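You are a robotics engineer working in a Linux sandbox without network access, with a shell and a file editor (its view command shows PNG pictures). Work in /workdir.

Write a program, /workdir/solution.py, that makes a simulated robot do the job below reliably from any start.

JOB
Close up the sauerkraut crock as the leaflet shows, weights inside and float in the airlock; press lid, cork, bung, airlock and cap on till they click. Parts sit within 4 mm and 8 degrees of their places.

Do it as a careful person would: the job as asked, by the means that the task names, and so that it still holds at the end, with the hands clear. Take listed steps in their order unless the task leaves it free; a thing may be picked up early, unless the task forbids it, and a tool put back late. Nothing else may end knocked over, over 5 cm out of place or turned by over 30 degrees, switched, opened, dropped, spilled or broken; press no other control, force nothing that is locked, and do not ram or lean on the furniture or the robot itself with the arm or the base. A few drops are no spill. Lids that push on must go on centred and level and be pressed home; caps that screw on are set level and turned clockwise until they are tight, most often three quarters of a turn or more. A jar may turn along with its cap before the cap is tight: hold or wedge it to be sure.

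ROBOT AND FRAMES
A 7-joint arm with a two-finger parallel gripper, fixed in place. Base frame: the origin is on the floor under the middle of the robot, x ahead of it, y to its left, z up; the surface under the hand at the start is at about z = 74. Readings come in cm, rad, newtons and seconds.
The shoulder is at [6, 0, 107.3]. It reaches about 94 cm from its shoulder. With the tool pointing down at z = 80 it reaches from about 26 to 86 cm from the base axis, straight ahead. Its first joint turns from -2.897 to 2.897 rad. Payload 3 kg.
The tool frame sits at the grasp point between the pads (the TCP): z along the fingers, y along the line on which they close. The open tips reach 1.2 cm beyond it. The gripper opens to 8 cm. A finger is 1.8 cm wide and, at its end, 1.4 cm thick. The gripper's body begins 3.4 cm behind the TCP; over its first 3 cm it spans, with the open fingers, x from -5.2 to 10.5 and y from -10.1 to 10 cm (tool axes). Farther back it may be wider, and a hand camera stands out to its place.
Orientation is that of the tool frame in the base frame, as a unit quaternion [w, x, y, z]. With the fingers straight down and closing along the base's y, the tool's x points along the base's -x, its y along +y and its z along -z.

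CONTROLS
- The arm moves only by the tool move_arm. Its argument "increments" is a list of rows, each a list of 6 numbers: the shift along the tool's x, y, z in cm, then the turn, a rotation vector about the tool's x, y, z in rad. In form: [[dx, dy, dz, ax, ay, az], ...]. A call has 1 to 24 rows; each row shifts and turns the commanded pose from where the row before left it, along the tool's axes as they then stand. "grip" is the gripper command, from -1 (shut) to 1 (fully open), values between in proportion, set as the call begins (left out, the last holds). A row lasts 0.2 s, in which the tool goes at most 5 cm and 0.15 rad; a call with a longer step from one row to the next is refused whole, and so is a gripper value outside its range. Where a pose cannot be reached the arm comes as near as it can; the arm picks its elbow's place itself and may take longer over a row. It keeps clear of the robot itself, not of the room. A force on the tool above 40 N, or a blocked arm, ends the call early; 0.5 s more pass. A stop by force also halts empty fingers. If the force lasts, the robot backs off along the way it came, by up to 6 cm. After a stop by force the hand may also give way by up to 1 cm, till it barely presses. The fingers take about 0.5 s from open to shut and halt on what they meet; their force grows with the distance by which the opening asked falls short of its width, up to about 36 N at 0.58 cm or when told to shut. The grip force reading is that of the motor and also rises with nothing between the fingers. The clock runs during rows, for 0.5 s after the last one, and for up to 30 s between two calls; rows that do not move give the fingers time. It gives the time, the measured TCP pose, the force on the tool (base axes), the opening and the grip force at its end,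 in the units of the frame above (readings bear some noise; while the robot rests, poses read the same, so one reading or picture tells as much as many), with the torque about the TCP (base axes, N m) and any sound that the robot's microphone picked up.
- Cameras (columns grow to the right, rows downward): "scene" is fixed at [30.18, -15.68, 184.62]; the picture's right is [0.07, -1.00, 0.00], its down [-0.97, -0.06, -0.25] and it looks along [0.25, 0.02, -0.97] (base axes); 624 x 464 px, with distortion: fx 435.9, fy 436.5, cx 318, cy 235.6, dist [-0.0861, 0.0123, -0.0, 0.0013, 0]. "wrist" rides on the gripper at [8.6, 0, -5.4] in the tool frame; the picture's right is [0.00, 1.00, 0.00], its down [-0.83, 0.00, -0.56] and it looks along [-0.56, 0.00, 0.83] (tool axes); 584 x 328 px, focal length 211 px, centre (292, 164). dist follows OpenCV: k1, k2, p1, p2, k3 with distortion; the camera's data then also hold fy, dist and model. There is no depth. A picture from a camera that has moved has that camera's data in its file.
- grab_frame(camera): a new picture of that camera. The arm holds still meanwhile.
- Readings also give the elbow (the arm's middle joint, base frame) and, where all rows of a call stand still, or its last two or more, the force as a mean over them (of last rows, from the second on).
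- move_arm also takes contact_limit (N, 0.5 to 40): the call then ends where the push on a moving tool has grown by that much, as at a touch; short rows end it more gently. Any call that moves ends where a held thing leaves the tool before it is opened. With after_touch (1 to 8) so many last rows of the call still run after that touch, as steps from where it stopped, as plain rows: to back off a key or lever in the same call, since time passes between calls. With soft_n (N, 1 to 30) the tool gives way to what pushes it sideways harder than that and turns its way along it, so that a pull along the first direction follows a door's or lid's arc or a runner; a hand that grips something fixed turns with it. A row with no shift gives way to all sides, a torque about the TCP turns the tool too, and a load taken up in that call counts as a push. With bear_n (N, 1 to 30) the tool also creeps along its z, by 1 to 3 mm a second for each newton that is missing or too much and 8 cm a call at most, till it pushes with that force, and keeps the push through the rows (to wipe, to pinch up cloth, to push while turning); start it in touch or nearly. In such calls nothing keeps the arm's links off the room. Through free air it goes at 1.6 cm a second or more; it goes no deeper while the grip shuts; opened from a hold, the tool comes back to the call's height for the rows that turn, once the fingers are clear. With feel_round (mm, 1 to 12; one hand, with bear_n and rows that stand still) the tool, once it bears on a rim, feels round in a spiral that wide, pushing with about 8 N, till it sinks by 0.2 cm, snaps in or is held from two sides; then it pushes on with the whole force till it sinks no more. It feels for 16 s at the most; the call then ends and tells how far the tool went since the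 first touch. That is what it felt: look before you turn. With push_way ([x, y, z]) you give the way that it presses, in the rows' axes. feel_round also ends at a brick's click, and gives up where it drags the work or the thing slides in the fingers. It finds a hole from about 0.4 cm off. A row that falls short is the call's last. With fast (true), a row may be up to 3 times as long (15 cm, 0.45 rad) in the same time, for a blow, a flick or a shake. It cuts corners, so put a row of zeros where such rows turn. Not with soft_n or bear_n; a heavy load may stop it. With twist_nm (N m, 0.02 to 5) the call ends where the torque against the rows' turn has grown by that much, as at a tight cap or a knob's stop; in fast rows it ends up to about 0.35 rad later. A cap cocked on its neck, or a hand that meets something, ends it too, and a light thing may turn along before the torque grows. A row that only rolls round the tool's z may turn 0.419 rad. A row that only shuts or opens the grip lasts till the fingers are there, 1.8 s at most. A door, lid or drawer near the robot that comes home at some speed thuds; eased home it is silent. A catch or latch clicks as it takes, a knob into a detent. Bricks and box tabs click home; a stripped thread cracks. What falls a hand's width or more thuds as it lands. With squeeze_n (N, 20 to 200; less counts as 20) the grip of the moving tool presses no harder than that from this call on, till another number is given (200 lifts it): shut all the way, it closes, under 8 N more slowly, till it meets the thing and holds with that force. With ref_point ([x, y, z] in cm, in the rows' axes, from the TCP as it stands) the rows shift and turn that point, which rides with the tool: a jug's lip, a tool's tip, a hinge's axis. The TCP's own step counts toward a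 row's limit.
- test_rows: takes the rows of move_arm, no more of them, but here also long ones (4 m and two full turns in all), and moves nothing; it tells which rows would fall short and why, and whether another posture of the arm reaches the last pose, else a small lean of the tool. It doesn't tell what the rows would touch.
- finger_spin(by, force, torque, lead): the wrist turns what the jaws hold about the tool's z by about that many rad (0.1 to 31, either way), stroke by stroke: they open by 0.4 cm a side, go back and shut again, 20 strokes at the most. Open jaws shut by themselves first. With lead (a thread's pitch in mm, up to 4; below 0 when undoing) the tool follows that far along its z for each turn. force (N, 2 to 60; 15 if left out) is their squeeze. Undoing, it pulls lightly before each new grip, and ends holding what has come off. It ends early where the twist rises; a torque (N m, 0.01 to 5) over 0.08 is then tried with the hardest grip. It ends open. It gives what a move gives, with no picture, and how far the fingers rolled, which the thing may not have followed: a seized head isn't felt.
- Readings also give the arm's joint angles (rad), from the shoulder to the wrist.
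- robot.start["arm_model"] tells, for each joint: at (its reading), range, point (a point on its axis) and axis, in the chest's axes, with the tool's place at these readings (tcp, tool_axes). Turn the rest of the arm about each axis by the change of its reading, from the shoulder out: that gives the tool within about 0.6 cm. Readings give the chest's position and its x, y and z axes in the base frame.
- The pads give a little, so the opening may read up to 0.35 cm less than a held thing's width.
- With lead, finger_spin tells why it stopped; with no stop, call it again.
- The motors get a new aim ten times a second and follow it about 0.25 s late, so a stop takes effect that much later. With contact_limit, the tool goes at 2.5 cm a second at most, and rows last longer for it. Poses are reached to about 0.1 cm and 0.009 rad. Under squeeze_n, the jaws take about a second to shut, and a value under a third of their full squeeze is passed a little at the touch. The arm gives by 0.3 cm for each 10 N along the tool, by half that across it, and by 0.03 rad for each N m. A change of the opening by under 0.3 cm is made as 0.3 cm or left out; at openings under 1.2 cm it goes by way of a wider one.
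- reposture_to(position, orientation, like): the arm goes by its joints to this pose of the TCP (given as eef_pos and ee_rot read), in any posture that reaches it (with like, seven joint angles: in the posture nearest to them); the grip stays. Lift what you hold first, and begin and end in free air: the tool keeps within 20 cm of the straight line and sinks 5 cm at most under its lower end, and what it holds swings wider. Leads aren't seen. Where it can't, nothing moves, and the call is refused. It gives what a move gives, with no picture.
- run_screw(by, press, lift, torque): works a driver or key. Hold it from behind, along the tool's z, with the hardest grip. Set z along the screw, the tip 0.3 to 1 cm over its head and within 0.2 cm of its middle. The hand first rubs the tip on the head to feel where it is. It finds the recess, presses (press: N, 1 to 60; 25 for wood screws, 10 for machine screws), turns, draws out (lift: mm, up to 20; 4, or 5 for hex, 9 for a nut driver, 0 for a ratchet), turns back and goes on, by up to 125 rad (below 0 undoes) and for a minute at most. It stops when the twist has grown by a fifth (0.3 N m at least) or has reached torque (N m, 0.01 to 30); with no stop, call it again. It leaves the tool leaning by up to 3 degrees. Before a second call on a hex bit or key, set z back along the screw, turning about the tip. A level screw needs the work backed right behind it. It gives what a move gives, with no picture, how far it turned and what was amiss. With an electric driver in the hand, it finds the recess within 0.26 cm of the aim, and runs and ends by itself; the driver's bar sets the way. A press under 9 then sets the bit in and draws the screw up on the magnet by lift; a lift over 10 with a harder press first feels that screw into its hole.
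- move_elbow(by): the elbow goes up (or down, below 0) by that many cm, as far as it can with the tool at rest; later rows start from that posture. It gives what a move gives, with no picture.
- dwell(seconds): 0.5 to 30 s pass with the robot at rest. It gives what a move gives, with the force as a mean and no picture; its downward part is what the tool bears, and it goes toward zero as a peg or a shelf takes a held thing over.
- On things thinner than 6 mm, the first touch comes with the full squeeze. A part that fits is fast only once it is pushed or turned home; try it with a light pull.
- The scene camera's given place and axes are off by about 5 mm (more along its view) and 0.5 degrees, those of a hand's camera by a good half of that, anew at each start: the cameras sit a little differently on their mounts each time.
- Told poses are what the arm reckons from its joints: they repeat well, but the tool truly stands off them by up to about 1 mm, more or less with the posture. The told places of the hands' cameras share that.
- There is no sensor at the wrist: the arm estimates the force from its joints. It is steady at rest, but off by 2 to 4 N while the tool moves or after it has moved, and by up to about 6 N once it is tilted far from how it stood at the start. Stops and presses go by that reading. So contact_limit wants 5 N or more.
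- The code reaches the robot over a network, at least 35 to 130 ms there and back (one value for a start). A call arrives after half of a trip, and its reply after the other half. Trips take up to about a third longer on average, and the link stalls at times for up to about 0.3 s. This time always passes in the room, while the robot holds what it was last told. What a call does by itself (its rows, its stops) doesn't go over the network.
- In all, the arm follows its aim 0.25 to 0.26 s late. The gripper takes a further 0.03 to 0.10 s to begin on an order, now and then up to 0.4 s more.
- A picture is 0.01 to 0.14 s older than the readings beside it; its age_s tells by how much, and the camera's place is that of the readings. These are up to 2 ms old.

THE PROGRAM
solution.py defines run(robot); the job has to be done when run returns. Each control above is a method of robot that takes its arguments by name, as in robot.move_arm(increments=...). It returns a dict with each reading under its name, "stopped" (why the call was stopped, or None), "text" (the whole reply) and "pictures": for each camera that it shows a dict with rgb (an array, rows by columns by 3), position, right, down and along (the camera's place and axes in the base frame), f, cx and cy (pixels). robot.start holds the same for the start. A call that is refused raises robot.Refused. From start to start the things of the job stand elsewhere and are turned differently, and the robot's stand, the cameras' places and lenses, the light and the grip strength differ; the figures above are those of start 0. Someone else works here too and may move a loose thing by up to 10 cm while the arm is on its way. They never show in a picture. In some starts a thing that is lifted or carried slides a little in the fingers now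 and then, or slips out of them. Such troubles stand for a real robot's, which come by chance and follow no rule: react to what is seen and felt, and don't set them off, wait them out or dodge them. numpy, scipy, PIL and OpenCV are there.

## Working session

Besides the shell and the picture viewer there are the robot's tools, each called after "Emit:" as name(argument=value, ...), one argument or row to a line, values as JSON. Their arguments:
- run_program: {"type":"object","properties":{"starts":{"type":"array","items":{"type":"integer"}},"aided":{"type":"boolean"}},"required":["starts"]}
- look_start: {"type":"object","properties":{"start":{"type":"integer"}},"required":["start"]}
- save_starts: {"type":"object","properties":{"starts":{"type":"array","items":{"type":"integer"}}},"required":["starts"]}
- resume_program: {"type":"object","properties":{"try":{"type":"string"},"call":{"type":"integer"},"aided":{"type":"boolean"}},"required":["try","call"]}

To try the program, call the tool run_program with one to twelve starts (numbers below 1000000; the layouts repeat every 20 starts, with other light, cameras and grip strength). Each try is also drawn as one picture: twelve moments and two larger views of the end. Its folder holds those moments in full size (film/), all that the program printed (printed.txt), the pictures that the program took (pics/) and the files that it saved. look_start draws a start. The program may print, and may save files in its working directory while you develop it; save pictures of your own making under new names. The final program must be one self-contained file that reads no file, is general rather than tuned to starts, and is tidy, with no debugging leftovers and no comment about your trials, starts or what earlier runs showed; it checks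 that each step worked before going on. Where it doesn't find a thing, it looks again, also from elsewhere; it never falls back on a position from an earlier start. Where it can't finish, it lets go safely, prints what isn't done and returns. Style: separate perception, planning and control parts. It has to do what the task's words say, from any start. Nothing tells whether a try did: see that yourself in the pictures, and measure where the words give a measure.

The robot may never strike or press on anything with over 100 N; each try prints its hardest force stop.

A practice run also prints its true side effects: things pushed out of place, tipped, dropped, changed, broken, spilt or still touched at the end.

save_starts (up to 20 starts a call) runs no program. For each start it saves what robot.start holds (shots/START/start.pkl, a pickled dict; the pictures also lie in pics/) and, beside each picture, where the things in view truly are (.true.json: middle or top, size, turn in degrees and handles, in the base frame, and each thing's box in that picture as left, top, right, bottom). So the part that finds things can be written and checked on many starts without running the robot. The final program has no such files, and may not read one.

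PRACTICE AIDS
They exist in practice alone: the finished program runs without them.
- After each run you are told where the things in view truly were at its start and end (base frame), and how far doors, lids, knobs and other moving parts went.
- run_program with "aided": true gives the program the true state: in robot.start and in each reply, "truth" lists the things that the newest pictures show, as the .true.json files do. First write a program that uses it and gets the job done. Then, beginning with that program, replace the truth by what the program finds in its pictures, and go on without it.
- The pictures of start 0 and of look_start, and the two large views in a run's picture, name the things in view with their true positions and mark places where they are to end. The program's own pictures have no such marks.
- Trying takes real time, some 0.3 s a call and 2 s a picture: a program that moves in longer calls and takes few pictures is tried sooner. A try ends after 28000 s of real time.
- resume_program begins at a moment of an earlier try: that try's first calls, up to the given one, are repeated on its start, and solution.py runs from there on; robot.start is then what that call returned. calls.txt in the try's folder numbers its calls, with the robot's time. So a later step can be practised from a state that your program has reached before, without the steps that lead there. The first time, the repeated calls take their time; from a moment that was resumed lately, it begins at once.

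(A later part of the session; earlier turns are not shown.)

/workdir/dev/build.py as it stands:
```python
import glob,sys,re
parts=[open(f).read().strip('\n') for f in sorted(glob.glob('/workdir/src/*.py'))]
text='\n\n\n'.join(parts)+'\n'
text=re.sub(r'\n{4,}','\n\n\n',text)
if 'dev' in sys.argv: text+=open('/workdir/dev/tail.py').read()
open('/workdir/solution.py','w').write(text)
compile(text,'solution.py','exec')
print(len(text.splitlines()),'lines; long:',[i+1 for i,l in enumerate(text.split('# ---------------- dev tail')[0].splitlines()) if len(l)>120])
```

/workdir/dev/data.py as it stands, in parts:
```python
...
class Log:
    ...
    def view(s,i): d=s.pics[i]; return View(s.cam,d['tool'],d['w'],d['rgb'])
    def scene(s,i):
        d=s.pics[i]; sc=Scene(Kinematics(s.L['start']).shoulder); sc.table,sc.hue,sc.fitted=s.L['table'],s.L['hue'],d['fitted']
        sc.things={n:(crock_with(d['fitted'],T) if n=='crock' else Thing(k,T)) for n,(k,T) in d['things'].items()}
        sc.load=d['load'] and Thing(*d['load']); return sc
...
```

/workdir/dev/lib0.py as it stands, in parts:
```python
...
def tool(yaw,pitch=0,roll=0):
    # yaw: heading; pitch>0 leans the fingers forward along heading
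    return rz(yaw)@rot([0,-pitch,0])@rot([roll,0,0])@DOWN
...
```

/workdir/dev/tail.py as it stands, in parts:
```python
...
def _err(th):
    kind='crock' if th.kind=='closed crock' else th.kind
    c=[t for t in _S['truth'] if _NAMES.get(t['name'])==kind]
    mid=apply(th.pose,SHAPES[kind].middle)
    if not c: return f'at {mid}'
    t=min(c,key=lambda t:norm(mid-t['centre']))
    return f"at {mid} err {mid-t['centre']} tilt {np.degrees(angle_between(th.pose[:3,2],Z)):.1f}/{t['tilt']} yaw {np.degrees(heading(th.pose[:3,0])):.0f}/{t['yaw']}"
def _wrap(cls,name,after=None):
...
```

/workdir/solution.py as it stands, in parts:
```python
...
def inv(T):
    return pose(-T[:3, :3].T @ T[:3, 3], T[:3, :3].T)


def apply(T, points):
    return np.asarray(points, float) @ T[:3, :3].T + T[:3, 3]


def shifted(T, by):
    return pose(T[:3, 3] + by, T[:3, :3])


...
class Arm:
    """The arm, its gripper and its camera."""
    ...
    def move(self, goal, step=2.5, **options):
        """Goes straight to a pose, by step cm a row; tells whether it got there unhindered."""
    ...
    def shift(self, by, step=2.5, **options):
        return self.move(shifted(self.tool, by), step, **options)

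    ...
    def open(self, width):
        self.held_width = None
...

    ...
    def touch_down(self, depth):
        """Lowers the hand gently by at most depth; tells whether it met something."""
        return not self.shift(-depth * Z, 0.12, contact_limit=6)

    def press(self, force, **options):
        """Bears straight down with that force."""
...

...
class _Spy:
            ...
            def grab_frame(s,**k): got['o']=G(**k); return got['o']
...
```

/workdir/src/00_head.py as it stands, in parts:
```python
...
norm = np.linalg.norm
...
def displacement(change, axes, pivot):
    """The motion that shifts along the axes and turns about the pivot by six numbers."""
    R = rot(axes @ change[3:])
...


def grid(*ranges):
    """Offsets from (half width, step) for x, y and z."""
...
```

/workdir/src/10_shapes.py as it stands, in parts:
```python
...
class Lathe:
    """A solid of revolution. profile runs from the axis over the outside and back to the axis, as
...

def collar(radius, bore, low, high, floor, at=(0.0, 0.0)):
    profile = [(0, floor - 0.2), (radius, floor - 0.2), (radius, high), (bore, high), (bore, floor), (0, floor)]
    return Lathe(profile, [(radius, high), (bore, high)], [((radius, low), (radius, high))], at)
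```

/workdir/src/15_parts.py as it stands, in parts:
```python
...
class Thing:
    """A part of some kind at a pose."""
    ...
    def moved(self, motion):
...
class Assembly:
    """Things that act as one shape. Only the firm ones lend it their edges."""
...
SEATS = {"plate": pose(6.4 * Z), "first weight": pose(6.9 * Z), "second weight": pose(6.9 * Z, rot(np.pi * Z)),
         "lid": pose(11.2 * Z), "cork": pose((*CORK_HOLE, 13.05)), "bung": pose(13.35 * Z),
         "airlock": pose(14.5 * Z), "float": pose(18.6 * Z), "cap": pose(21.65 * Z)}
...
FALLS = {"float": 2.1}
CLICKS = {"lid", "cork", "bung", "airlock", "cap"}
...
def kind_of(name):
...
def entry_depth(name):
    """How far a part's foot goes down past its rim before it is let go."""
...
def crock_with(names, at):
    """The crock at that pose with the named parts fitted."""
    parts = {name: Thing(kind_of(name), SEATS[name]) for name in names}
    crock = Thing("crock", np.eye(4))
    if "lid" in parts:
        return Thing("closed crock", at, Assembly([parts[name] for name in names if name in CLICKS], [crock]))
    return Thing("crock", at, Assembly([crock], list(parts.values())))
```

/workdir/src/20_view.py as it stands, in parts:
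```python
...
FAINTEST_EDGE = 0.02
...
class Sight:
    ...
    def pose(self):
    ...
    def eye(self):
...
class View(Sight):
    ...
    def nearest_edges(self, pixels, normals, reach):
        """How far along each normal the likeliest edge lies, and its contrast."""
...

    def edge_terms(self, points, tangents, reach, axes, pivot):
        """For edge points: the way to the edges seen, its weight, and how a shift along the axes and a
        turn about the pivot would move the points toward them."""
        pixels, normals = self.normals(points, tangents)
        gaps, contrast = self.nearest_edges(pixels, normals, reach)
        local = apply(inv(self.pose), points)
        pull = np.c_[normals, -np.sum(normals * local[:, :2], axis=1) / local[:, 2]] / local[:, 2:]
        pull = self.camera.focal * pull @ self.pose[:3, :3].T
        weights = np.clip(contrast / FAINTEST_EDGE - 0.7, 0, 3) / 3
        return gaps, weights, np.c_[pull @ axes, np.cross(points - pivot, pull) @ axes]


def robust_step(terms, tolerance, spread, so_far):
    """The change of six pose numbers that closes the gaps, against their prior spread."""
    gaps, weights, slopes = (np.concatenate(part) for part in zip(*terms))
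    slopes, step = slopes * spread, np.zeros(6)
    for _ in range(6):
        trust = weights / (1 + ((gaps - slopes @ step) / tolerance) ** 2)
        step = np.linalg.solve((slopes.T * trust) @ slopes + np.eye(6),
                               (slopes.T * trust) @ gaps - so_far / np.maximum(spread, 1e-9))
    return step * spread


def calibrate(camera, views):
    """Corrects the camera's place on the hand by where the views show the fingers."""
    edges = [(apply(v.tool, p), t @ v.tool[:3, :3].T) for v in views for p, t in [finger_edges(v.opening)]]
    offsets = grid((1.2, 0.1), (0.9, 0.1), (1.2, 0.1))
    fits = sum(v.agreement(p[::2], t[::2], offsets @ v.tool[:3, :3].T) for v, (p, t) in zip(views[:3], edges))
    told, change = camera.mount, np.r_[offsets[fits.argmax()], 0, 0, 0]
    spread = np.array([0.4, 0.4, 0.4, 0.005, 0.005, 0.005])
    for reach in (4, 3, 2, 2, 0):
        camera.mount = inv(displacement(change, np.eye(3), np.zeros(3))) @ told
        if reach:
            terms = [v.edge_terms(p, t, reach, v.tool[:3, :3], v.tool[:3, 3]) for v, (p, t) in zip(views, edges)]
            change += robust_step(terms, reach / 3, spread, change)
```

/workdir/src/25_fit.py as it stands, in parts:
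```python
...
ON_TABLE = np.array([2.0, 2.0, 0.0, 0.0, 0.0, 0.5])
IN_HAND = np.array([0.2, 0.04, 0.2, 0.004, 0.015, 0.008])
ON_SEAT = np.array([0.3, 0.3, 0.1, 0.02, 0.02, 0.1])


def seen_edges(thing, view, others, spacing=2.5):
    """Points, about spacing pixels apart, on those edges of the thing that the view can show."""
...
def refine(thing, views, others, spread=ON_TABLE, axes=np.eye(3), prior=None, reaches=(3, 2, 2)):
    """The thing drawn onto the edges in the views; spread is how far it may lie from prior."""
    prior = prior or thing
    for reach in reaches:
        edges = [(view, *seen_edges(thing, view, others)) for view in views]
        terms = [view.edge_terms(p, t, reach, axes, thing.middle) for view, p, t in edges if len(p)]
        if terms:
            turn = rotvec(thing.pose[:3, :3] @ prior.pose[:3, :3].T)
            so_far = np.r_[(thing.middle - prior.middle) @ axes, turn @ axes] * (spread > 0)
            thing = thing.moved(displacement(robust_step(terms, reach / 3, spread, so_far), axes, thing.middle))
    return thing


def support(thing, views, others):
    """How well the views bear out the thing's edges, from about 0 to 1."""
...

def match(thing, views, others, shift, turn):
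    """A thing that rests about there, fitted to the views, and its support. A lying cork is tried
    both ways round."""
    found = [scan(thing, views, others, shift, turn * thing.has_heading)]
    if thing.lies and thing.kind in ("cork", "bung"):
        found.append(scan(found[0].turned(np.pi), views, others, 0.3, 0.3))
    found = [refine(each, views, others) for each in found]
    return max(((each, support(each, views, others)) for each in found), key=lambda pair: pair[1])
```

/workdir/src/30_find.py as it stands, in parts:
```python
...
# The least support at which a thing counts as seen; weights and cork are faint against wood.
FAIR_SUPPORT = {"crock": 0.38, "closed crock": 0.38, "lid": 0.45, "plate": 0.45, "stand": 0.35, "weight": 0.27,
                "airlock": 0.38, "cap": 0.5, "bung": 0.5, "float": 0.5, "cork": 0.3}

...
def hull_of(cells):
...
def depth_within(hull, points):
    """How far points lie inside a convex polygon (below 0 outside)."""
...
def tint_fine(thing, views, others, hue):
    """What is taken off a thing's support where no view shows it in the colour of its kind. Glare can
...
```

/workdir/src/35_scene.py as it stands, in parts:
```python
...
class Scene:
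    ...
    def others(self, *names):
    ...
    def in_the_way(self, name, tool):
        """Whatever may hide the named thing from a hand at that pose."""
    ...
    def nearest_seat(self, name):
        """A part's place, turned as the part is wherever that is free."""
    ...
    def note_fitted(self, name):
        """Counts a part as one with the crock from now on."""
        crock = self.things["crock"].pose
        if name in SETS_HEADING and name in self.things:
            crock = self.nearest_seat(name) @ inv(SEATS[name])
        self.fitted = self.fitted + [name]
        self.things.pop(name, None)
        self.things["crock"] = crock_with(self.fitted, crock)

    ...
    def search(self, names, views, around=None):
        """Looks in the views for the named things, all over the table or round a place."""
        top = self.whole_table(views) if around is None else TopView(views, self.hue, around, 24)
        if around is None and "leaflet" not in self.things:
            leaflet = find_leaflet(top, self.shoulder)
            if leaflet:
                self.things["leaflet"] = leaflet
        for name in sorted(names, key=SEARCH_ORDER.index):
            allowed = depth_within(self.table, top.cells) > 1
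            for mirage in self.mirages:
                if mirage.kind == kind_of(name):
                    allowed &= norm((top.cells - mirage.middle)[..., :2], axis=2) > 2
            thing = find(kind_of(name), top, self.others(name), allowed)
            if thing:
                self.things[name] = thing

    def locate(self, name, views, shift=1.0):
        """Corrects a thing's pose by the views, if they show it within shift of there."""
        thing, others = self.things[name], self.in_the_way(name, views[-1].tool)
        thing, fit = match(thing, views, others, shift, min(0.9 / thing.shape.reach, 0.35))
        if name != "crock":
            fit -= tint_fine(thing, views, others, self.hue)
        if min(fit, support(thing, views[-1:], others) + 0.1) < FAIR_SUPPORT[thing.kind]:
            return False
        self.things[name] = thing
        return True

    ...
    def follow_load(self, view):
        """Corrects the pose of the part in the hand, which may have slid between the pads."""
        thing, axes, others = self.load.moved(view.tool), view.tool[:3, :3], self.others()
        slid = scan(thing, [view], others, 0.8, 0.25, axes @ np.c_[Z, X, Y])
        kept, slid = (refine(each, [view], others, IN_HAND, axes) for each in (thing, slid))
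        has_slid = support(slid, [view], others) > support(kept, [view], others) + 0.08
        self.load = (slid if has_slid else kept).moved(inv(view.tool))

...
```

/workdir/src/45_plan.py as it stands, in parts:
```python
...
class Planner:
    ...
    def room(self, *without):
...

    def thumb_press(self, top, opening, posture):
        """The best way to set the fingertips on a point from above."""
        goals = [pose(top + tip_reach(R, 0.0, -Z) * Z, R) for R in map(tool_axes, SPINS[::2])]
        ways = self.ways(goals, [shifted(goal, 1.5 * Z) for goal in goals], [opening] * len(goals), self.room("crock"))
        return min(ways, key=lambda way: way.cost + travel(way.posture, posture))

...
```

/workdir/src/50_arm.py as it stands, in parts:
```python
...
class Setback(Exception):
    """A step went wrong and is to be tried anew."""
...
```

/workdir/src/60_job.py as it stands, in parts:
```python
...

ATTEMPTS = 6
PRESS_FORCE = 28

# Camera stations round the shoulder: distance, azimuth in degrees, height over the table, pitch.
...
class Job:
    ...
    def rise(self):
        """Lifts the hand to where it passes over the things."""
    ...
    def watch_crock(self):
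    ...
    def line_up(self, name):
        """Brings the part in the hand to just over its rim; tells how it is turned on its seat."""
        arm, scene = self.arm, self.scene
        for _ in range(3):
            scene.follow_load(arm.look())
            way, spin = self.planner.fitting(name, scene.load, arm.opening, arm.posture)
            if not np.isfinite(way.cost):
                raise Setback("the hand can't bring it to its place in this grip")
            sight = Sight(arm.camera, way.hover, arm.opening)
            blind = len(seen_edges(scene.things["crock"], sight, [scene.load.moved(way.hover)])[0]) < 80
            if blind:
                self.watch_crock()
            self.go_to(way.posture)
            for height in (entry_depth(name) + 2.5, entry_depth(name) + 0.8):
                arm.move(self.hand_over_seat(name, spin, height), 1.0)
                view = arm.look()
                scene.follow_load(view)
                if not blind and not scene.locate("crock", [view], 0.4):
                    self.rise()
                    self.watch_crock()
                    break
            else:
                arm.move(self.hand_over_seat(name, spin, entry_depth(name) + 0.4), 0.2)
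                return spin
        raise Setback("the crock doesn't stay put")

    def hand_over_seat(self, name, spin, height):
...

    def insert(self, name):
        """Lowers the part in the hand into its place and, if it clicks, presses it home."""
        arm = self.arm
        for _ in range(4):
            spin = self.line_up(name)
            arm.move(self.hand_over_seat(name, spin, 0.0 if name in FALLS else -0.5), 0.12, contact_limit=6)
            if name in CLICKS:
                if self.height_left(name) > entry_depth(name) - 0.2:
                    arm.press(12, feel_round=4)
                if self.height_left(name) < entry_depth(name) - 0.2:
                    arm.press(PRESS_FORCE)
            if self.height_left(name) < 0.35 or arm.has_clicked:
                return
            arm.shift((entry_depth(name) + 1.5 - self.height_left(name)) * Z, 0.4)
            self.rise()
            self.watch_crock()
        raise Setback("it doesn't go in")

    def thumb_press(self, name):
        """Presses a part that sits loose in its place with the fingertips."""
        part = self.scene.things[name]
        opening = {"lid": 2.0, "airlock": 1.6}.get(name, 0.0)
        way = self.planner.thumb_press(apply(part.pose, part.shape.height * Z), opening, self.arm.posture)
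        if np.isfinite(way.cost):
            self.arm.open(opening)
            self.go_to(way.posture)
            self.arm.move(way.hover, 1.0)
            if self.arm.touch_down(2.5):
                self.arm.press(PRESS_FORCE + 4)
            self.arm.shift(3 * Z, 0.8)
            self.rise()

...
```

View /workdir/view/t.png

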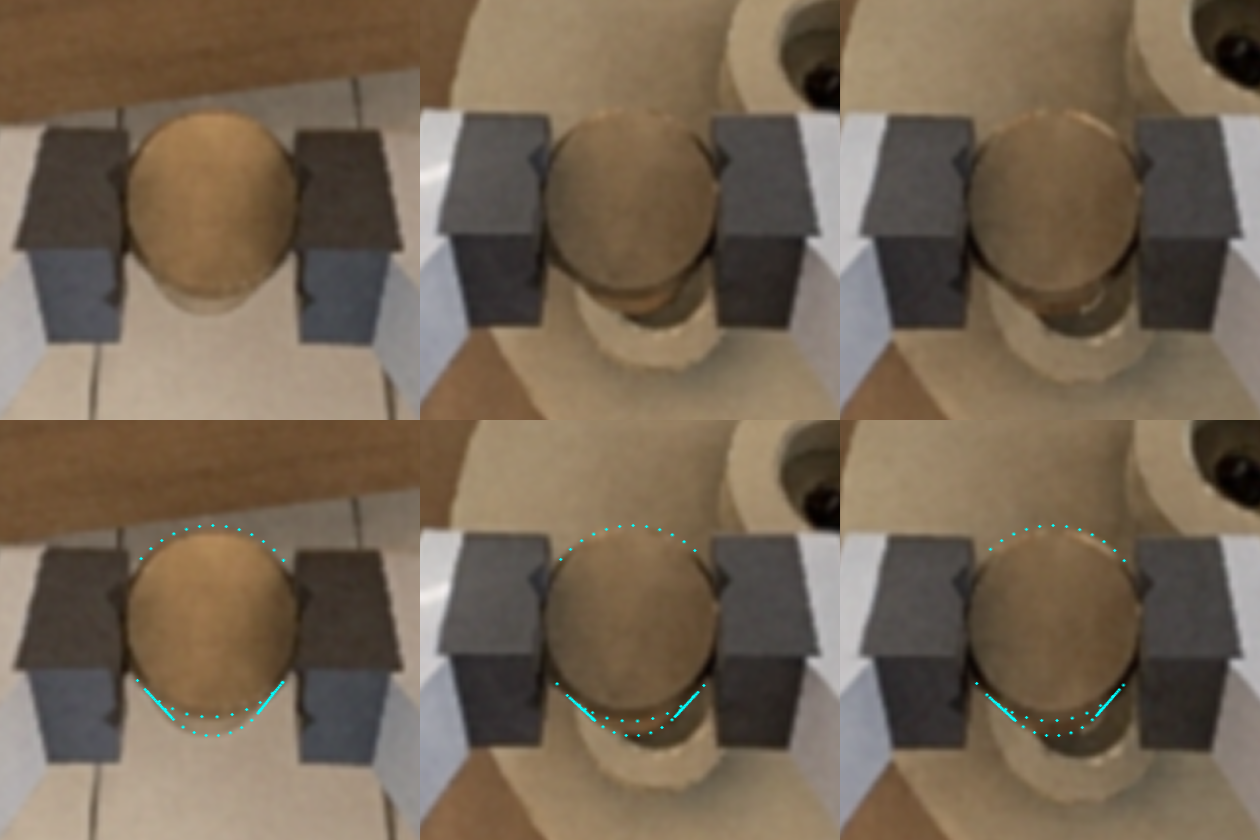

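```bash
cd /workdir; cat > dev/mkexp.py <<'EOF'
import glob,sys
parts=[open(f).read() for f in sorted(glob.glob('/workdir/src/*.py')) if '60_' not in f]
open('/workdir/solution.py','w').write('\n\n'.join(parts)+'''
np.set_printoptions(precision=2, suppress=True, linewidth=200)
class XArm(Arm):
    def __init__(s,robot): s.robot,s.held_width,s.has_clicked=robot,None,False; s.note(robot.start)
    def note(s,o): s.o=o; return Arm.note(s,o)
    def extra(s): return str(s.o['stopped'] or '')[:230],[l[:300] for l in s.o['text'].split('\\n') if l and not l.startswith(('clock','eef_pos','ee_rot','ft_','gripper_','joint','elbow','chest','mean force','stopped'))]
    def true(s,name): return [t for t in s.robot.grab_frame(camera='wrist')['truth'] if t['name']==name][0]
'''+open(sys.argv[1]).read())
EOF
cat > dev/e1.py <<'EOF'
def run(robot):
    a=XArm(robot); T0=a.tool; t=a.true('cork'); hole=np.array([41.69,-15.5,0]); base=shifted(T0,(hole-t['centre'])*[1,1,0]-0.5*Z)
    print(t)
    for off in [(0,0),(.2,0),(0,.2),(0,-.2),(-.35,0),(0,.35),(0,-.35),(0,0)]:
        a.move(shifted(base,(*off,0)),0.3); p0=a.tool[:3,3]
        a.touch_down(2.5); z1=a.tool[2,3]; c0=a.o['clock']
        a.press(10,feel_round=4); print(off,'touch %.2f'%(z1-base[2,3]),'end',a.tool[:3,3]-base[:3,3],'F',np.round(a.o['ft_force']),'%.1fs'%(a.o['clock']-c0),a.extra())
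        a.shift((base[2,3]-a.tool[2,3])*Z,0.3); t=a.true('cork'); print('    held',apply(inv(a.tool),t['centre']),t['tilt'],a.opening)
        if a.has_clicked: break
EOF
python dev/mkexp.py dev/e1.py
```

```text
(no output)
```

Emit:
resume_program(
  try="015_start0",
  call=197,
  aided=true,
)

```text
start 0: the program ran to its end; ended at 429 s after 41 calls; force stops 0; side effects: kc cork is still touched; picture: runs/016_start0/film.png
truly, at the start (base frame, cm): sauerkraut crock middle [44.9, -11.8, 80.0], turned -174.0 degrees; cabbage plate middle [66.7, -22.7, 76.1], turned -179.0 degrees; crock weight middle [53.0, -42.1, 75.6], turned 24.0 degrees; crock weight middle [84.9, -1.8, 75.6], turned -61.0 degrees; airlock float middle [63.8, 32.9, 75.5], turned 179.0 degrees; crock lid middle [66.4, 7.0, 75.8], turned -91.0 degrees; cork middle [78.4, 15.8, 74.9], turned -17.0 degrees; rubber bung middle [54.0, 11.8, 75.5], turned 134.0 degrees; airlock middle [91.8, 13.9, 75.8], turned 124.0 degrees; airlock cap middle [44.5, 10.3, 74.6], turned 118.0 degrees; airlock stand middle [72.0, 26.0, 75.3], turned -90.0 degrees
truly, at the end (base frame, cm): sauerkraut crock middle [44.9, -12.2, 80.0], turned -174.0 degrees; crock weight middle [45.6, -9.2, 82.5], turned -14.0 degrees; airlock float middle [63.8, 32.9, 75.5], turned 179.0 degrees; crock lid middle [44.9, -12.2, 87.0], turned -129.0 degrees; cork middle [41.3, -15.4, 91.1], turned -120.0 degrees; rubber bung middle [54.0, 11.8, 75.5], turned 134.0 degrees; airlock middle [91.8, 13.9, 75.8], turned 124.0 degrees; airlock cap middle [44.5, 10.3, 74.6], turned 118.0 degrees
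{'name': 'cork', 'centre': [41.7, -15.8, 90.5], 'size': [2.1, 2.1, 2.7], 'yaw': -97.0, 'tilt': 3, 'foot_top_z': [89.1, 91.9]}
(0, 0) touch -1.46 end [-0.22  0.29 -1.52] F [-0.  4.  3.] 9.5s ('stopped in row 10: it sank and bears again, or is held from two sides; the commanded pose is now the measured one', ['the tool went since the first touch: [-0.16, 0.23, -0.03]'])
    held [-0.94 -0.03  0.62] 9 1.9
(0.2, 0) touch -0.72 end [-0.08  0.4  -1.47] F [1. 3. 3.] 11.5s ('stopped in row 10: it sank and bears again, or is held from two sides; the commanded pose is now the measured one', ['the tool went since the first touch: [-0.28, 0.43, -0.76]'])
    held [-0.73 -0.05  0.28] 25 1.9
(0, 0.2) touch -1.29 end [-0.02  0.65 -1.83] F [2. 3. 2.] 9.8s ('stopped in row 10: it sank and bears again, or is held from two sides; the commanded pose is now the measured one', ['the tool went since the first touch: [-0.04, 0.45, -0.55]'])
    held [-0.58 -0.06  0.06] 37 1.9
(0, -0.2) touch -1.34 end [-0.06  0.54 -2.  ] F [-0.  1.  4.] 9.6s ('stopped in row 10: it sank and bears again, or is held from two sides; the commanded pose is now the measured one', ['the tool went since the first touch: [-0.07, 0.66, -0.68]'])
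    held [-0.31 -0.02 -0.27] 51 1.9
(-0.35, 0) touch -1.66 end [-0.7   0.67 -2.  ] F [2. 2. 2.] 12.9s ('stopped in row 10: it sank and bears again, or is held from two sides; the commanded pose is now the measured one', ['the tool went since the first touch: [-0.4, 0.64, -0.32]'])
    held [-0.06 -0.03 -0.38] 59 1.9
(0, 0.35) touch -1.92 end [ 0.05  0.57 -2.07] F [-1.  2.  3.] 10.8s ('stopped in row 10: it sank and bears again, or is held from two sides; the commanded pose is now the measured one', ['the tool went since the first touch: [0.0, 0.24, -0.13]'])
    held [-0.11 -0.03 -0.34] 60 1.9
(0, -0.35) touch -1.91 end [ 0.1  -0.37 -1.94] F [1. 7. 8.] 17.2s ('', ['the tool went since the first touch: [0.13, -0.02, -0.01]'])
    held [-0.13 -0.02 -0.46] 60 1.9
(0, 0) touch -1.90 end [-0.37  0.77 -2.15] F [ 1.  2. 10.] 17.1s ('', ['the tool went since the first touch: [-0.35, 0.72, -0.2]'])
    held [-0.14 -0.08 -0.38] 61 1.9
```

```bash
cd /workdir; cat > dev/e2.py <<'EOF'
def run(robot):
    a=XArm(robot); T0=a.tool; t=a.true('cork'); hole=np.array([41.69,-15.5,0]); base=shifted(T0,(hole-t['centre'])*[1,1,0]-0.5*Z)
    for off in [(0,0),(.1,0),(-.1,0),(0,.1),(0,-.1),(.2,0),(-.2,0),(0,.2),(0,-.2),(.3,0),(-.3,0),(0,.3),(0,-.3),(0,0)]:
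        a.move(shifted(base,(*off,0)),0.3); p0=a.tool[:3,3]
        hit=not a.shift(-1.2*Z,0.08,contact_limit=5); z1=a.tool[2,3]; p1=a.tool[:3,3]-base[:3,3]; F=np.round(a.o['ft_force'])
        a.shift((base[2,3]-a.tool[2,3])*Z,0.3); t=a.true('cork'); print(off,'from',p0-base[:3,3],hit,'to',p1,F,'held',apply(inv(a.tool),t['centre']),t['tilt'])
        if a.has_clicked or t['tilt']>12: break
EOF
python dev/mkexp.py dev/e2.py
```

```text
(no output)
```

Emit:
resume_program(
  try="015_start0",
  call=197,
  aided=true,
)

```text
start 0: the program ran to its end; ended at 352 s after 57 calls; force stops 0; side effects: kc cork is still touched; picture: runs/017_start0/film.png
truly, at the start (base frame, cm): sauerkraut crock middle [44.9, -11.8, 80.0], turned -174.0 degrees; cabbage plate middle [66.7, -22.7, 76.1], turned -179.0 degrees; crock weight middle [53.0, -42.1, 75.6], turned 24.0 degrees; crock weight middle [84.9, -1.8, 75.6], turned -61.0 degrees; airlock float middle [63.8, 32.9, 75.5], turned 179.0 degrees; crock lid middle [66.4, 7.0, 75.8], turned -91.0 degrees; cork middle [78.4, 15.8, 74.9], turned -17.0 degrees; rubber bung middle [54.0, 11.8, 75.5], turned 134.0 degrees; airlock middle [91.8, 13.9, 75.8], turned 124.0 degrees; airlock cap middle [44.5, 10.3, 74.6], turned 118.0 degrees; airlock stand middle [72.0, 26.0, 75.3], turned -90.0 degrees
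truly, at the end (base frame, cm): sauerkraut crock middle [44.9, -11.8, 80.0], turned -174.0 degrees; crock weight middle [45.7, -8.8, 82.5], turned -15.0 degrees; airlock float middle [63.8, 32.9, 75.5], turned 179.0 degrees; crock lid middle [44.9, -11.8, 87.0], turned -131.0 degrees; cork middle [41.7, -15.5, 90.0], turned -98.0 degrees; rubber bung middle [54.0, 11.8, 75.5], turned 134.0 degrees; airlock middle [91.8, 13.9, 75.8], turned 124.0 degrees; airlock cap middle [44.5, 10.3, 74.6], turned 118.0 degrees
(0, 0) from [-0.04  0.02 -0.04] False to [-0.05  0.07 -1.28] [0. 4. 2.] held [-1.05 -0.05  0.86] 3
(0.1, 0) from [0.05 0.02 0.03] True to [ 0.07  0.   -0.8 ] [0. 4. 2.] held [-1.08  0.02  0.83] 3
(-0.1, 0) from [-0.11  0.07 -0.05] False to [-0.12  0.06 -1.22] [0. 2. 5.] held [-1.06  0.03  0.87] 3
(0, 0.1) from [ 0.04  0.07 -0.02] True to [-0.03  0.06 -0.86] [-0.  4.  4.] held [-1.03  0.    0.88] 3
(0, -0.1) from [ 0.01 -0.13 -0.12] True to [-0.02 -0.12 -0.76] [1. 4. 3.] held [-1.05 -0.01  0.83] 3
(0.2, 0) from [ 0.24  0.02 -0.08] True to [ 0.22  0.   -0.63] [-2.  4.  2.] held [-1.05 -0.03  0.83] 3
(-0.2, 0) from [-0.21 -0.03  0.1 ] True to [-0.14  0.   -0.92] [1. 4. 2.] held [-1.03 -0.04  0.87] 3
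(0, 0.2) from [-0.05  0.2  -0.07] True to [-0.08  0.19 -0.8 ] [0. 3. 2.] held [-1.06 -0.02  0.82] 3
(0, -0.2) from [ 0.   -0.28 -0.02] True to [ 0.01 -0.24 -0.63] [0. 3. 4.] held [-1.03 -0.    0.77] 3
(0.3, 0) from [ 0.34 -0.02 -0.04] True to [ 0.32 -0.03 -0.59] [-0.  4.  3.] held [-1.02 -0.02  0.84] 3
(-0.3, 0) from [-0.29  0.05 -0.07] True to [-0.25  0.01 -0.8 ] [1. 4. 4.] held [-1.02 -0.01  0.8 ] 3
(0, 0.3) from [-0.04  0.25  0.01] True to [-0.01  0.23 -0.74] [0. 5. 3.] held [-1.06 -0.03  0.82] 3
(0, -0.3) from [-0.02 -0.25 -0.02] True to [-0.03 -0.23 -0.63] [-2.  4.  4.] held [-1.03  0.03  0.78] 3
(0, 0) from [-0.02 -0.05  0.  ] True to [-0.02 -0.01 -0.86] [-1.  5.  5.] held [-1.01  0.02  0.82] 3
```

```bash
cd /workdir; cat > dev/ed.py <<'EOF'
def sub(f,a,b):
    f='/workdir/'+f; t=open(f).read(); assert t.count(a)==1,(f,t.count(a),a); open(f,'w').write(t.replace(a,b))
def span(f,a,b,new):
    f='/workdir/'+f; t=open(f).read(); i=t.index(a); j=t.index(b,i+1) if b else len(t); open(f,'w').write(t[:i]+new+t[j:])
EOF
python - <<'EOF'
import sys; sys.path.insert(0,'dev')
from ed import *
span('src/20_view.py','    def edge_terms','def calibrate','''    def edge_terms(self, points, tangents, reach, axes, pivot):
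        """For edge points: the way to the edges seen, its weight, and how a shift along the axes, a turn
        about the pivot and a swelling would move the points toward them."""
        pixels, normals = self.normals(points, tangents)
        gaps, contrast = self.nearest_edges(pixels, normals, reach)
        local = apply(inv(self.pose), points)
        pull = np.c_[normals, -np.sum(normals * local[:, :2], axis=1) / local[:, 2]] / local[:, 2:]
        pull = self.camera.focal * pull @ self.pose[:3, :3].T
        weights = np.clip(contrast / FAINTEST_EDGE - 0.7, 0, 3) / 3
        swelling = np.sum(pull * (points - pivot), axis=1)
        return gaps, weights, np.c_[pull @ axes, np.cross(points - pivot, pull) @ axes, swelling]


def robust_step(terms, tolerance, spread, so_far, size_doubt=0.0):
    """The change of six pose numbers that closes the gaps, against their prior spread. The thing may
    look larger or smaller than its model by about the share size_doubt."""
    gaps, weights, slopes = (np.concatenate(part) for part in zip(*terms))
    slopes, step = slopes * np.r_[spread, size_doubt], np.zeros(7)
    strayed = np.r_[so_far / np.maximum(spread, 1e-9), 0]
    for _ in range(6):
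        trust = weights / (1 + ((gaps - slopes @ step) / tolerance) ** 2)
        step = np.linalg.solve((slopes.T * trust) @ slopes + np.eye(7), (slopes.T * trust) @ gaps - strayed)
    return step[:6] * spread


''')
sub('src/25_fit.py','''            thing = thing.moved(displacement(robust_step(terms, reach / 3, spread, so_far), axes, thing.middle))''',
'''            step = robust_step(terms, reach / 3, spread, so_far, SIZE_DOUBT.get(thing.kind, 0.002))
            thing = thing.moved(displacement(step, axes, thing.middle))''')
sub('src/25_fit.py','''IN_HAND = np.array([0.2, 0.04, 0.2, 0.004, 0.015, 0.008])''','''UNMOVED = np.array([0.15, 0.15, 0.05, 0.0, 0.0, 0.01])
IN_HAND = np.array([0.08, 0.04, 0.12, 0.004, 0.015, 0.008])''')
sub('src/25_fit.py','''0.02, 0.02, 0.1])
''','''0.02, 0.02, 0.1])
# Bevels make small parts look larger or smaller than their models, by about this share.
SIZE_DOUBT = {"weight": 0.02, "cork": 0.06, "bung": 0.04, "float": 0.04, "cap": 0.03, "airlock": 0.02}
''')
sub('src/25_fit.py','''def match(''','''def likelier(kept, moved, views, others):
    """The moved thing if the views clearly favour it, else the kept one."""
    count = sum(len(seen_edges(kept, view, others)[0]) for view in views)
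    margin = 0.05 + 4 / (count + 10)
    return moved if support(moved, views, others) > support(kept, views, others) + margin else kept


def match(''')
sub('src/35_scene.py','''        thing, others = self.things[name], self.in_the_way(name, views[-1].tool)
        thing, fit = match(thing, views, others, shift, min(0.9 / thing.shape.reach, 0.35))
        if name != "crock":
            fit -= tint_fine(thing, views, others, self.hue)
''','''        known, others = self.things[name], self.in_the_way(name, views[-1].tool)
        thing, fit = match(known, views, others, shift, min(0.9 / known.shape.reach, 0.35))
        if name == "crock":
            thing = likelier(refine(known, views, others, UNMOVED), thing, views, others)
        else:
            fit -= tint_fine(thing, views, others, self.hue)
''')
sub('src/35_scene.py','''        has_slid = support(slid, [view], others) > support(kept, [view], others) + 0.08
        self.load = (slid if has_slid else kept).moved(inv(view.tool))''','''        self.load = likelier(kept, slid, [view], others).moved(inv(view.tool))''')
sub('src/35_scene.py','''            for mirage in self.mirages:''','''            for other in self.others(name, "scene camera"):
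                allowed &= depth_within(hull_of(other.points), top.cells) < 0
            for mirage in self.mirages:''')
sub('src/35_scene.py','''            crock = self.nearest_seat(name) @ inv(SEATS[name])
''','''            crock = self.nearest_seat(name) @ inv(SEATS[name])
            crock = shifted(crock, (self.things[name].pose[:3, 3] - crock[:3, 3]) * [1, 1, 0] * (name == "lid"))
''')
sub('src/15_parts.py','''    return Thing("crock", at, Assembly([crock], list(parts.values())))''','''    if list(parts)[-1] == "first weight":
        return Thing("half-weighted crock", at, Assembly([parts["first weight"], crock], [parts["plate"]]))
    return Thing("crock", at, Assembly([crock], list(parts.values())))''')
sub('src/30_find.py','''FAIR_SUPPORT = {"crock": 0.38, "closed crock": 0.38, "lid": 0.45, "plate": 0.45, "stand": 0.35, "weight": 0.27,
                "airlock": 0.38, "cap": 0.5, "bung": 0.5, "float": 0.5, "cork": 0.3}''','''FAIR_SUPPORT = {"crock": 0.38, "half-weighted crock": 0.38, "closed crock": 0.38, "lid": 0.45, "plate": 0.45,
                "stand": 0.35, "weight": 0.27, "airlock": 0.38, "cap": 0.5, "bung": 0.5, "float": 0.5, "cork": 0.3}''')
sub('src/10_shapes.py','''def collar(''','''def bevelled_plug(foot, top, height, bevel):
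    profile = [(0, 0), (foot - bevel, 0), (foot, bevel), (top, height - bevel), (top - bevel, height), (0, height)]
    return Lathe(profile, [(foot - bevel / 2, bevel / 2), (top - bevel, height)], [profile[2:4]])


def collar(''') if 0 else None
sub('src/45_plan.py','def thumb_press(self, top, opening, posture):\n        """The best way to set the fingertips on a point from above."""\n',
 'def thumb_press(self, name, opening, posture):\n        """The best way to set the fingertips on a part\'s top from above."""\n        part, room = self.scene.things[name], self.room("crock", name)\n        top = apply(part.pose, part.shape.height * Z)\n')
sub('src/45_plan.py','[opening] * len(goals), self.room("crock"))','[opening] * len(goals), room)')
sub('src/60_job.py','''        part = self.scene.things[name]
        opening = {''','''        opening = {''')
sub('src/60_job.py','self.planner.thumb_press(apply(part.pose, part.shape.height * Z), opening, self.arm.posture)','self.planner.thumb_press(name, opening, self.arm.posture)')
span('src/60_job.py','    def insert','    def thumb_press','''    def feel_for_hole(self, name, spin):
        """Lowers the part in the hand gently, at one spot after another, till it goes in; tells whether it did."""
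        arm, seat = self.arm, self.hand_over_seat(name, spin, 0.0)
        hole = Hole(*FUNNELS[kind_of(name)], entry_depth(name))
        for _ in range(TOUCHES):
            aim = shifted(seat, hole.likeliest())
            arm.move(shifted(aim, (hole.rim + 0.25) * Z), 0.2)
            arm.move(shifted(aim, (0.0 if name in FALLS else -0.5) * Z), 0.08, contact_limit=5)
            if hole.note_touch(arm.tool[:3, 3] - seat[:3, 3]) or arm.has_clicked:
                return True
            arm.shift((hole.rim + 0.25 - hole.touches[-1][2]) * Z, 0.3)
        return False

    def insert(self, name):
        """Lowers the part in the hand into its place and, if it clicks, presses it home."""
        arm = self.arm
        for _ in range(3):
            if self.feel_for_hole(name, self.line_up(name)):
                if name in CLICKS and name != "cork":
                    arm.press(PRESS_FORCE)
                return
            self.rise()
            self.watch_crock()
        raise Setback("it doesn't go in")

''')
sub('src/60_job.py','''                arm.move(self.hand_over_seat(name, spin, entry_depth(name) + 0.4), 0.2)
''','')
sub('src/60_job.py','ATTEMPTS = 6\n','ATTEMPTS = 6\nTOUCHES = 12\n')
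open('src/47_hole.py','w').write('''
# How each kind meets its rim: how far off the middle it still slides in, and how wide the bevels are.
FUNNELS = {"plate": (0.3, 0.2), "weight": (0.4, 0.2), "lid": (0.1, 0.2), "cork": (0.08, 0.25), "bung": (0.1, 0.25),
           "airlock": (0.05, 0.25), "float": (0.4, 0.2), "cap": (0.1, 0.2)}


class Hole:
    """Where a hole lies, judged by the heights at which a part has touched down round it. Places count
    from where the part was expected to come to rest."""

    PLACES = grid((0.9, 0.03), (0.9, 0.03), (0, 1))

    def __init__(self, play, bevel, rim):
        self.play, self.bevel, self.expected_rim, self.rim = play, bevel, rim, rim
        self.touches = []

    def note_touch(self, place):
        """Takes in a touch; tells whether it lies deep enough to be inside."""
        self.touches.append(place)
        self.rim = max(self.rim, place[2])
        print("   touch", place.round(2))
        return place[2] < max(self.expected_rim - self.bevel - 0.2, 0.2) or place[2] < self.rim - self.bevel - 0.25

    def likeliest(self):
        misfit = np.sum(self.PLACES ** 2, axis=1) / 0.15 ** 2
        if self.touches:
            touches = np.array(self.touches)
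            off = norm(self.PLACES[:, None, :2] - touches[:, :2], axis=2) - self.play
            rims = touches[:, 2] + np.clip(self.bevel - off, 0, self.bevel)
            rim = (rims.sum(axis=1) / 0.04 ** 2 + self.expected_rim / 0.2 ** 2) / (len(touches) / 0.04 ** 2 + 1 / 0.2 ** 2)
            misfit += (np.sum((rims - rim[:, None]) ** 2, axis=1) / 0.04 ** 2 + (rim - self.expected_rim) ** 2 / 0.2 ** 2
                       + 8 * np.sum(off < 0, axis=1))
        return self.PLACES[misfit.argmin()]
''')
sub('dev/tail.py',"kind='crock' if th.kind=='closed crock' else th.kind","kind=th.kind.split()[-1]")
sub('dev/tail.py',"def run(robot):","_wrap(Hole,'note_touch',lambda s,r,p:f'{p} rim {s.expected_rim:.2f} {r}')\ndef run(robot):")
sub('src/47_hole.py','        print("   touch", place.round(2))\n','')
EOF
python dev/build.py dev
```

```text
1936 lines; long: [1414, 1415]
```

Emit:
run_program(
  starts=[2,3],
  aided=true,
)

```text
start 2: the program ran to its end; ended at 404 s after 285 calls; force stops 1, the hardest at 40 N; side effects: kc cork is still touched; picture: runs/018_start2/film.png
truly, at the start (base frame, cm): sauerkraut crock middle [56.5, -5.4, 80.0], turned 98.0 degrees; cabbage plate middle [49.0, -26.0, 76.1], turned -153.0 degrees; crock weight middle [69.5, -35.2, 75.6], turned -38.0 degrees; crock weight middle [75.5, -12.1, 75.6], turned 107.0 degrees; airlock float middle [75.0, 24.6, 75.5], turned 104.0 degrees; crock lid middle [60.8, 14.4, 75.8], turned -163.0 degrees; cork middle [62.4, 32.0, 74.9], turned -156.0 degrees; rubber bung middle [74.4, 9.3, 75.5], turned 70.0 degrees; airlock middle [57.3, 40.9, 75.8], turned -72.0 degrees; airlock cap middle [46.3, 18.9, 74.6], turned 32.0 degrees
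truly, at the end (base frame, cm): sauerkraut crock middle [56.5, -5.4, 80.0], turned 98.0 degrees; airlock float middle [75.0, 24.6, 75.5], turned 104.0 degrees; crock lid middle [56.5, -5.4, 87.0], turned 177.0 degrees; cork middle [51.6, -5.1, 88.5], turned -48.0 degrees; rubber bung middle [74.4, 9.3, 75.5], turned 70.0 degrees; airlock middle [57.3, 40.9, 75.8], turned -72.0 degrees; airlock cap middle [46.3, 18.9, 74.6], turned 32.0 degrees; airlock stand middle [72.0, 31.0, 75.3], turned -90.0 degrees
The second weight: it slipped out of the fingers.
The lid: it slipped out of the fingers.
The cork: it has moved.
ot.move_arm(increments=[self.STILL] * 10, bear_n=force, push_way=down, **options))
              ~~~~~~~~~~~~~~~~~~~^^^^^^^^^^^^^^^^^^^^^^^^^^^^^^^^^^^^^^^^^^^^^^^^^^^^^^^^^^^^^^^^^^^^^^
  File "solution.py", line 1872, in call
    try: o=f(**kw)
           ~^^^^^^
           ~~~~~~~~~~~~^^
Refused: 32 is not a number from 1 to 30

calls 285 pics 51 clock 404.3

start 3: the program ran to its end; ended at 449 s after 293 calls; force stops 0; side effects: kc cork is still touched; picture: runs/018_start3/film.png
truly, at the start (base frame, cm): sauerkraut crock middle [64.9, -4.7, 80.0], turned -103.0 degrees; cabbage plate middle [45.2, -16.3, 76.1], turned -35.0 degrees; crock weight middle [71.2, -40.2, 75.6], turned 173.0 degrees; crock weight middle [72.3, -27.9, 75.6], turned -82.0 degrees; airlock float middle [51.2, 9.8, 75.5], turned -71.0 degrees; crock lid middle [66.6, 14.5, 75.8], turned -98.0 degrees; cork middle [47.8, 20.2, 74.9], turned -163.0 degrees; rubber bung middle [88.5, 20.1, 75.5], turned -149.0 degrees; airlock middle [55.6, 31.9, 75.8], turned -16.0 degrees; airlock cap middle [74.1, 42.1, 74.6], turned -132.0 degrees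; airlock stand middle [72.0, 31.0, 75.3], turned -90.0 degrees
truly, at the end (base frame, cm): sauerkraut crock middle [64.9, -4.7, 80.0], turned -103.0 degrees; airlock float middle [51.2, 9.8, 75.5], turned -71.0 degrees; crock lid middle [64.9, -4.7, 87.0], turned -121.0 degrees; cork middle [62.4, -8.9, 88.5], turned -118.0 degrees; rubber bung middle [88.5, 20.1, 75.5], turned -149.0 degrees; airlock middle [55.6, 31.9, 75.8], turned -16.0 degrees; airlock cap middle [74.1, 42.1, 74.6], turned -132.0 degrees; leaflet middle [90.9, -23.1, 87.3], turned -84.0 degrees; airlock stand middle [72.0, 31.0, 75.3], turned -90.0 degrees
The first weight: it sits off its place.
The second weight: the fingers missed it.
ot.move_arm(increments=[self.STILL] * 10, bear_n=force, push_way=down, **options))
              ~~~~~~~~~~~~~~~~~~~^^^^^^^^^^^^^^^^^^^^^^^^^^^^^^^^^^^^^^^^^^^^^^^^^^^^^^^^^^^^^^^^^^^^^^
  File "solution.py", line 1872, in call
    try: o=f(**kw)
           ~^^^^^^
           ~~~~~~~~~~~~^^
Refused: 32 is not a number from 1 to 30

calls 293 pics 53 clock 448.2
```

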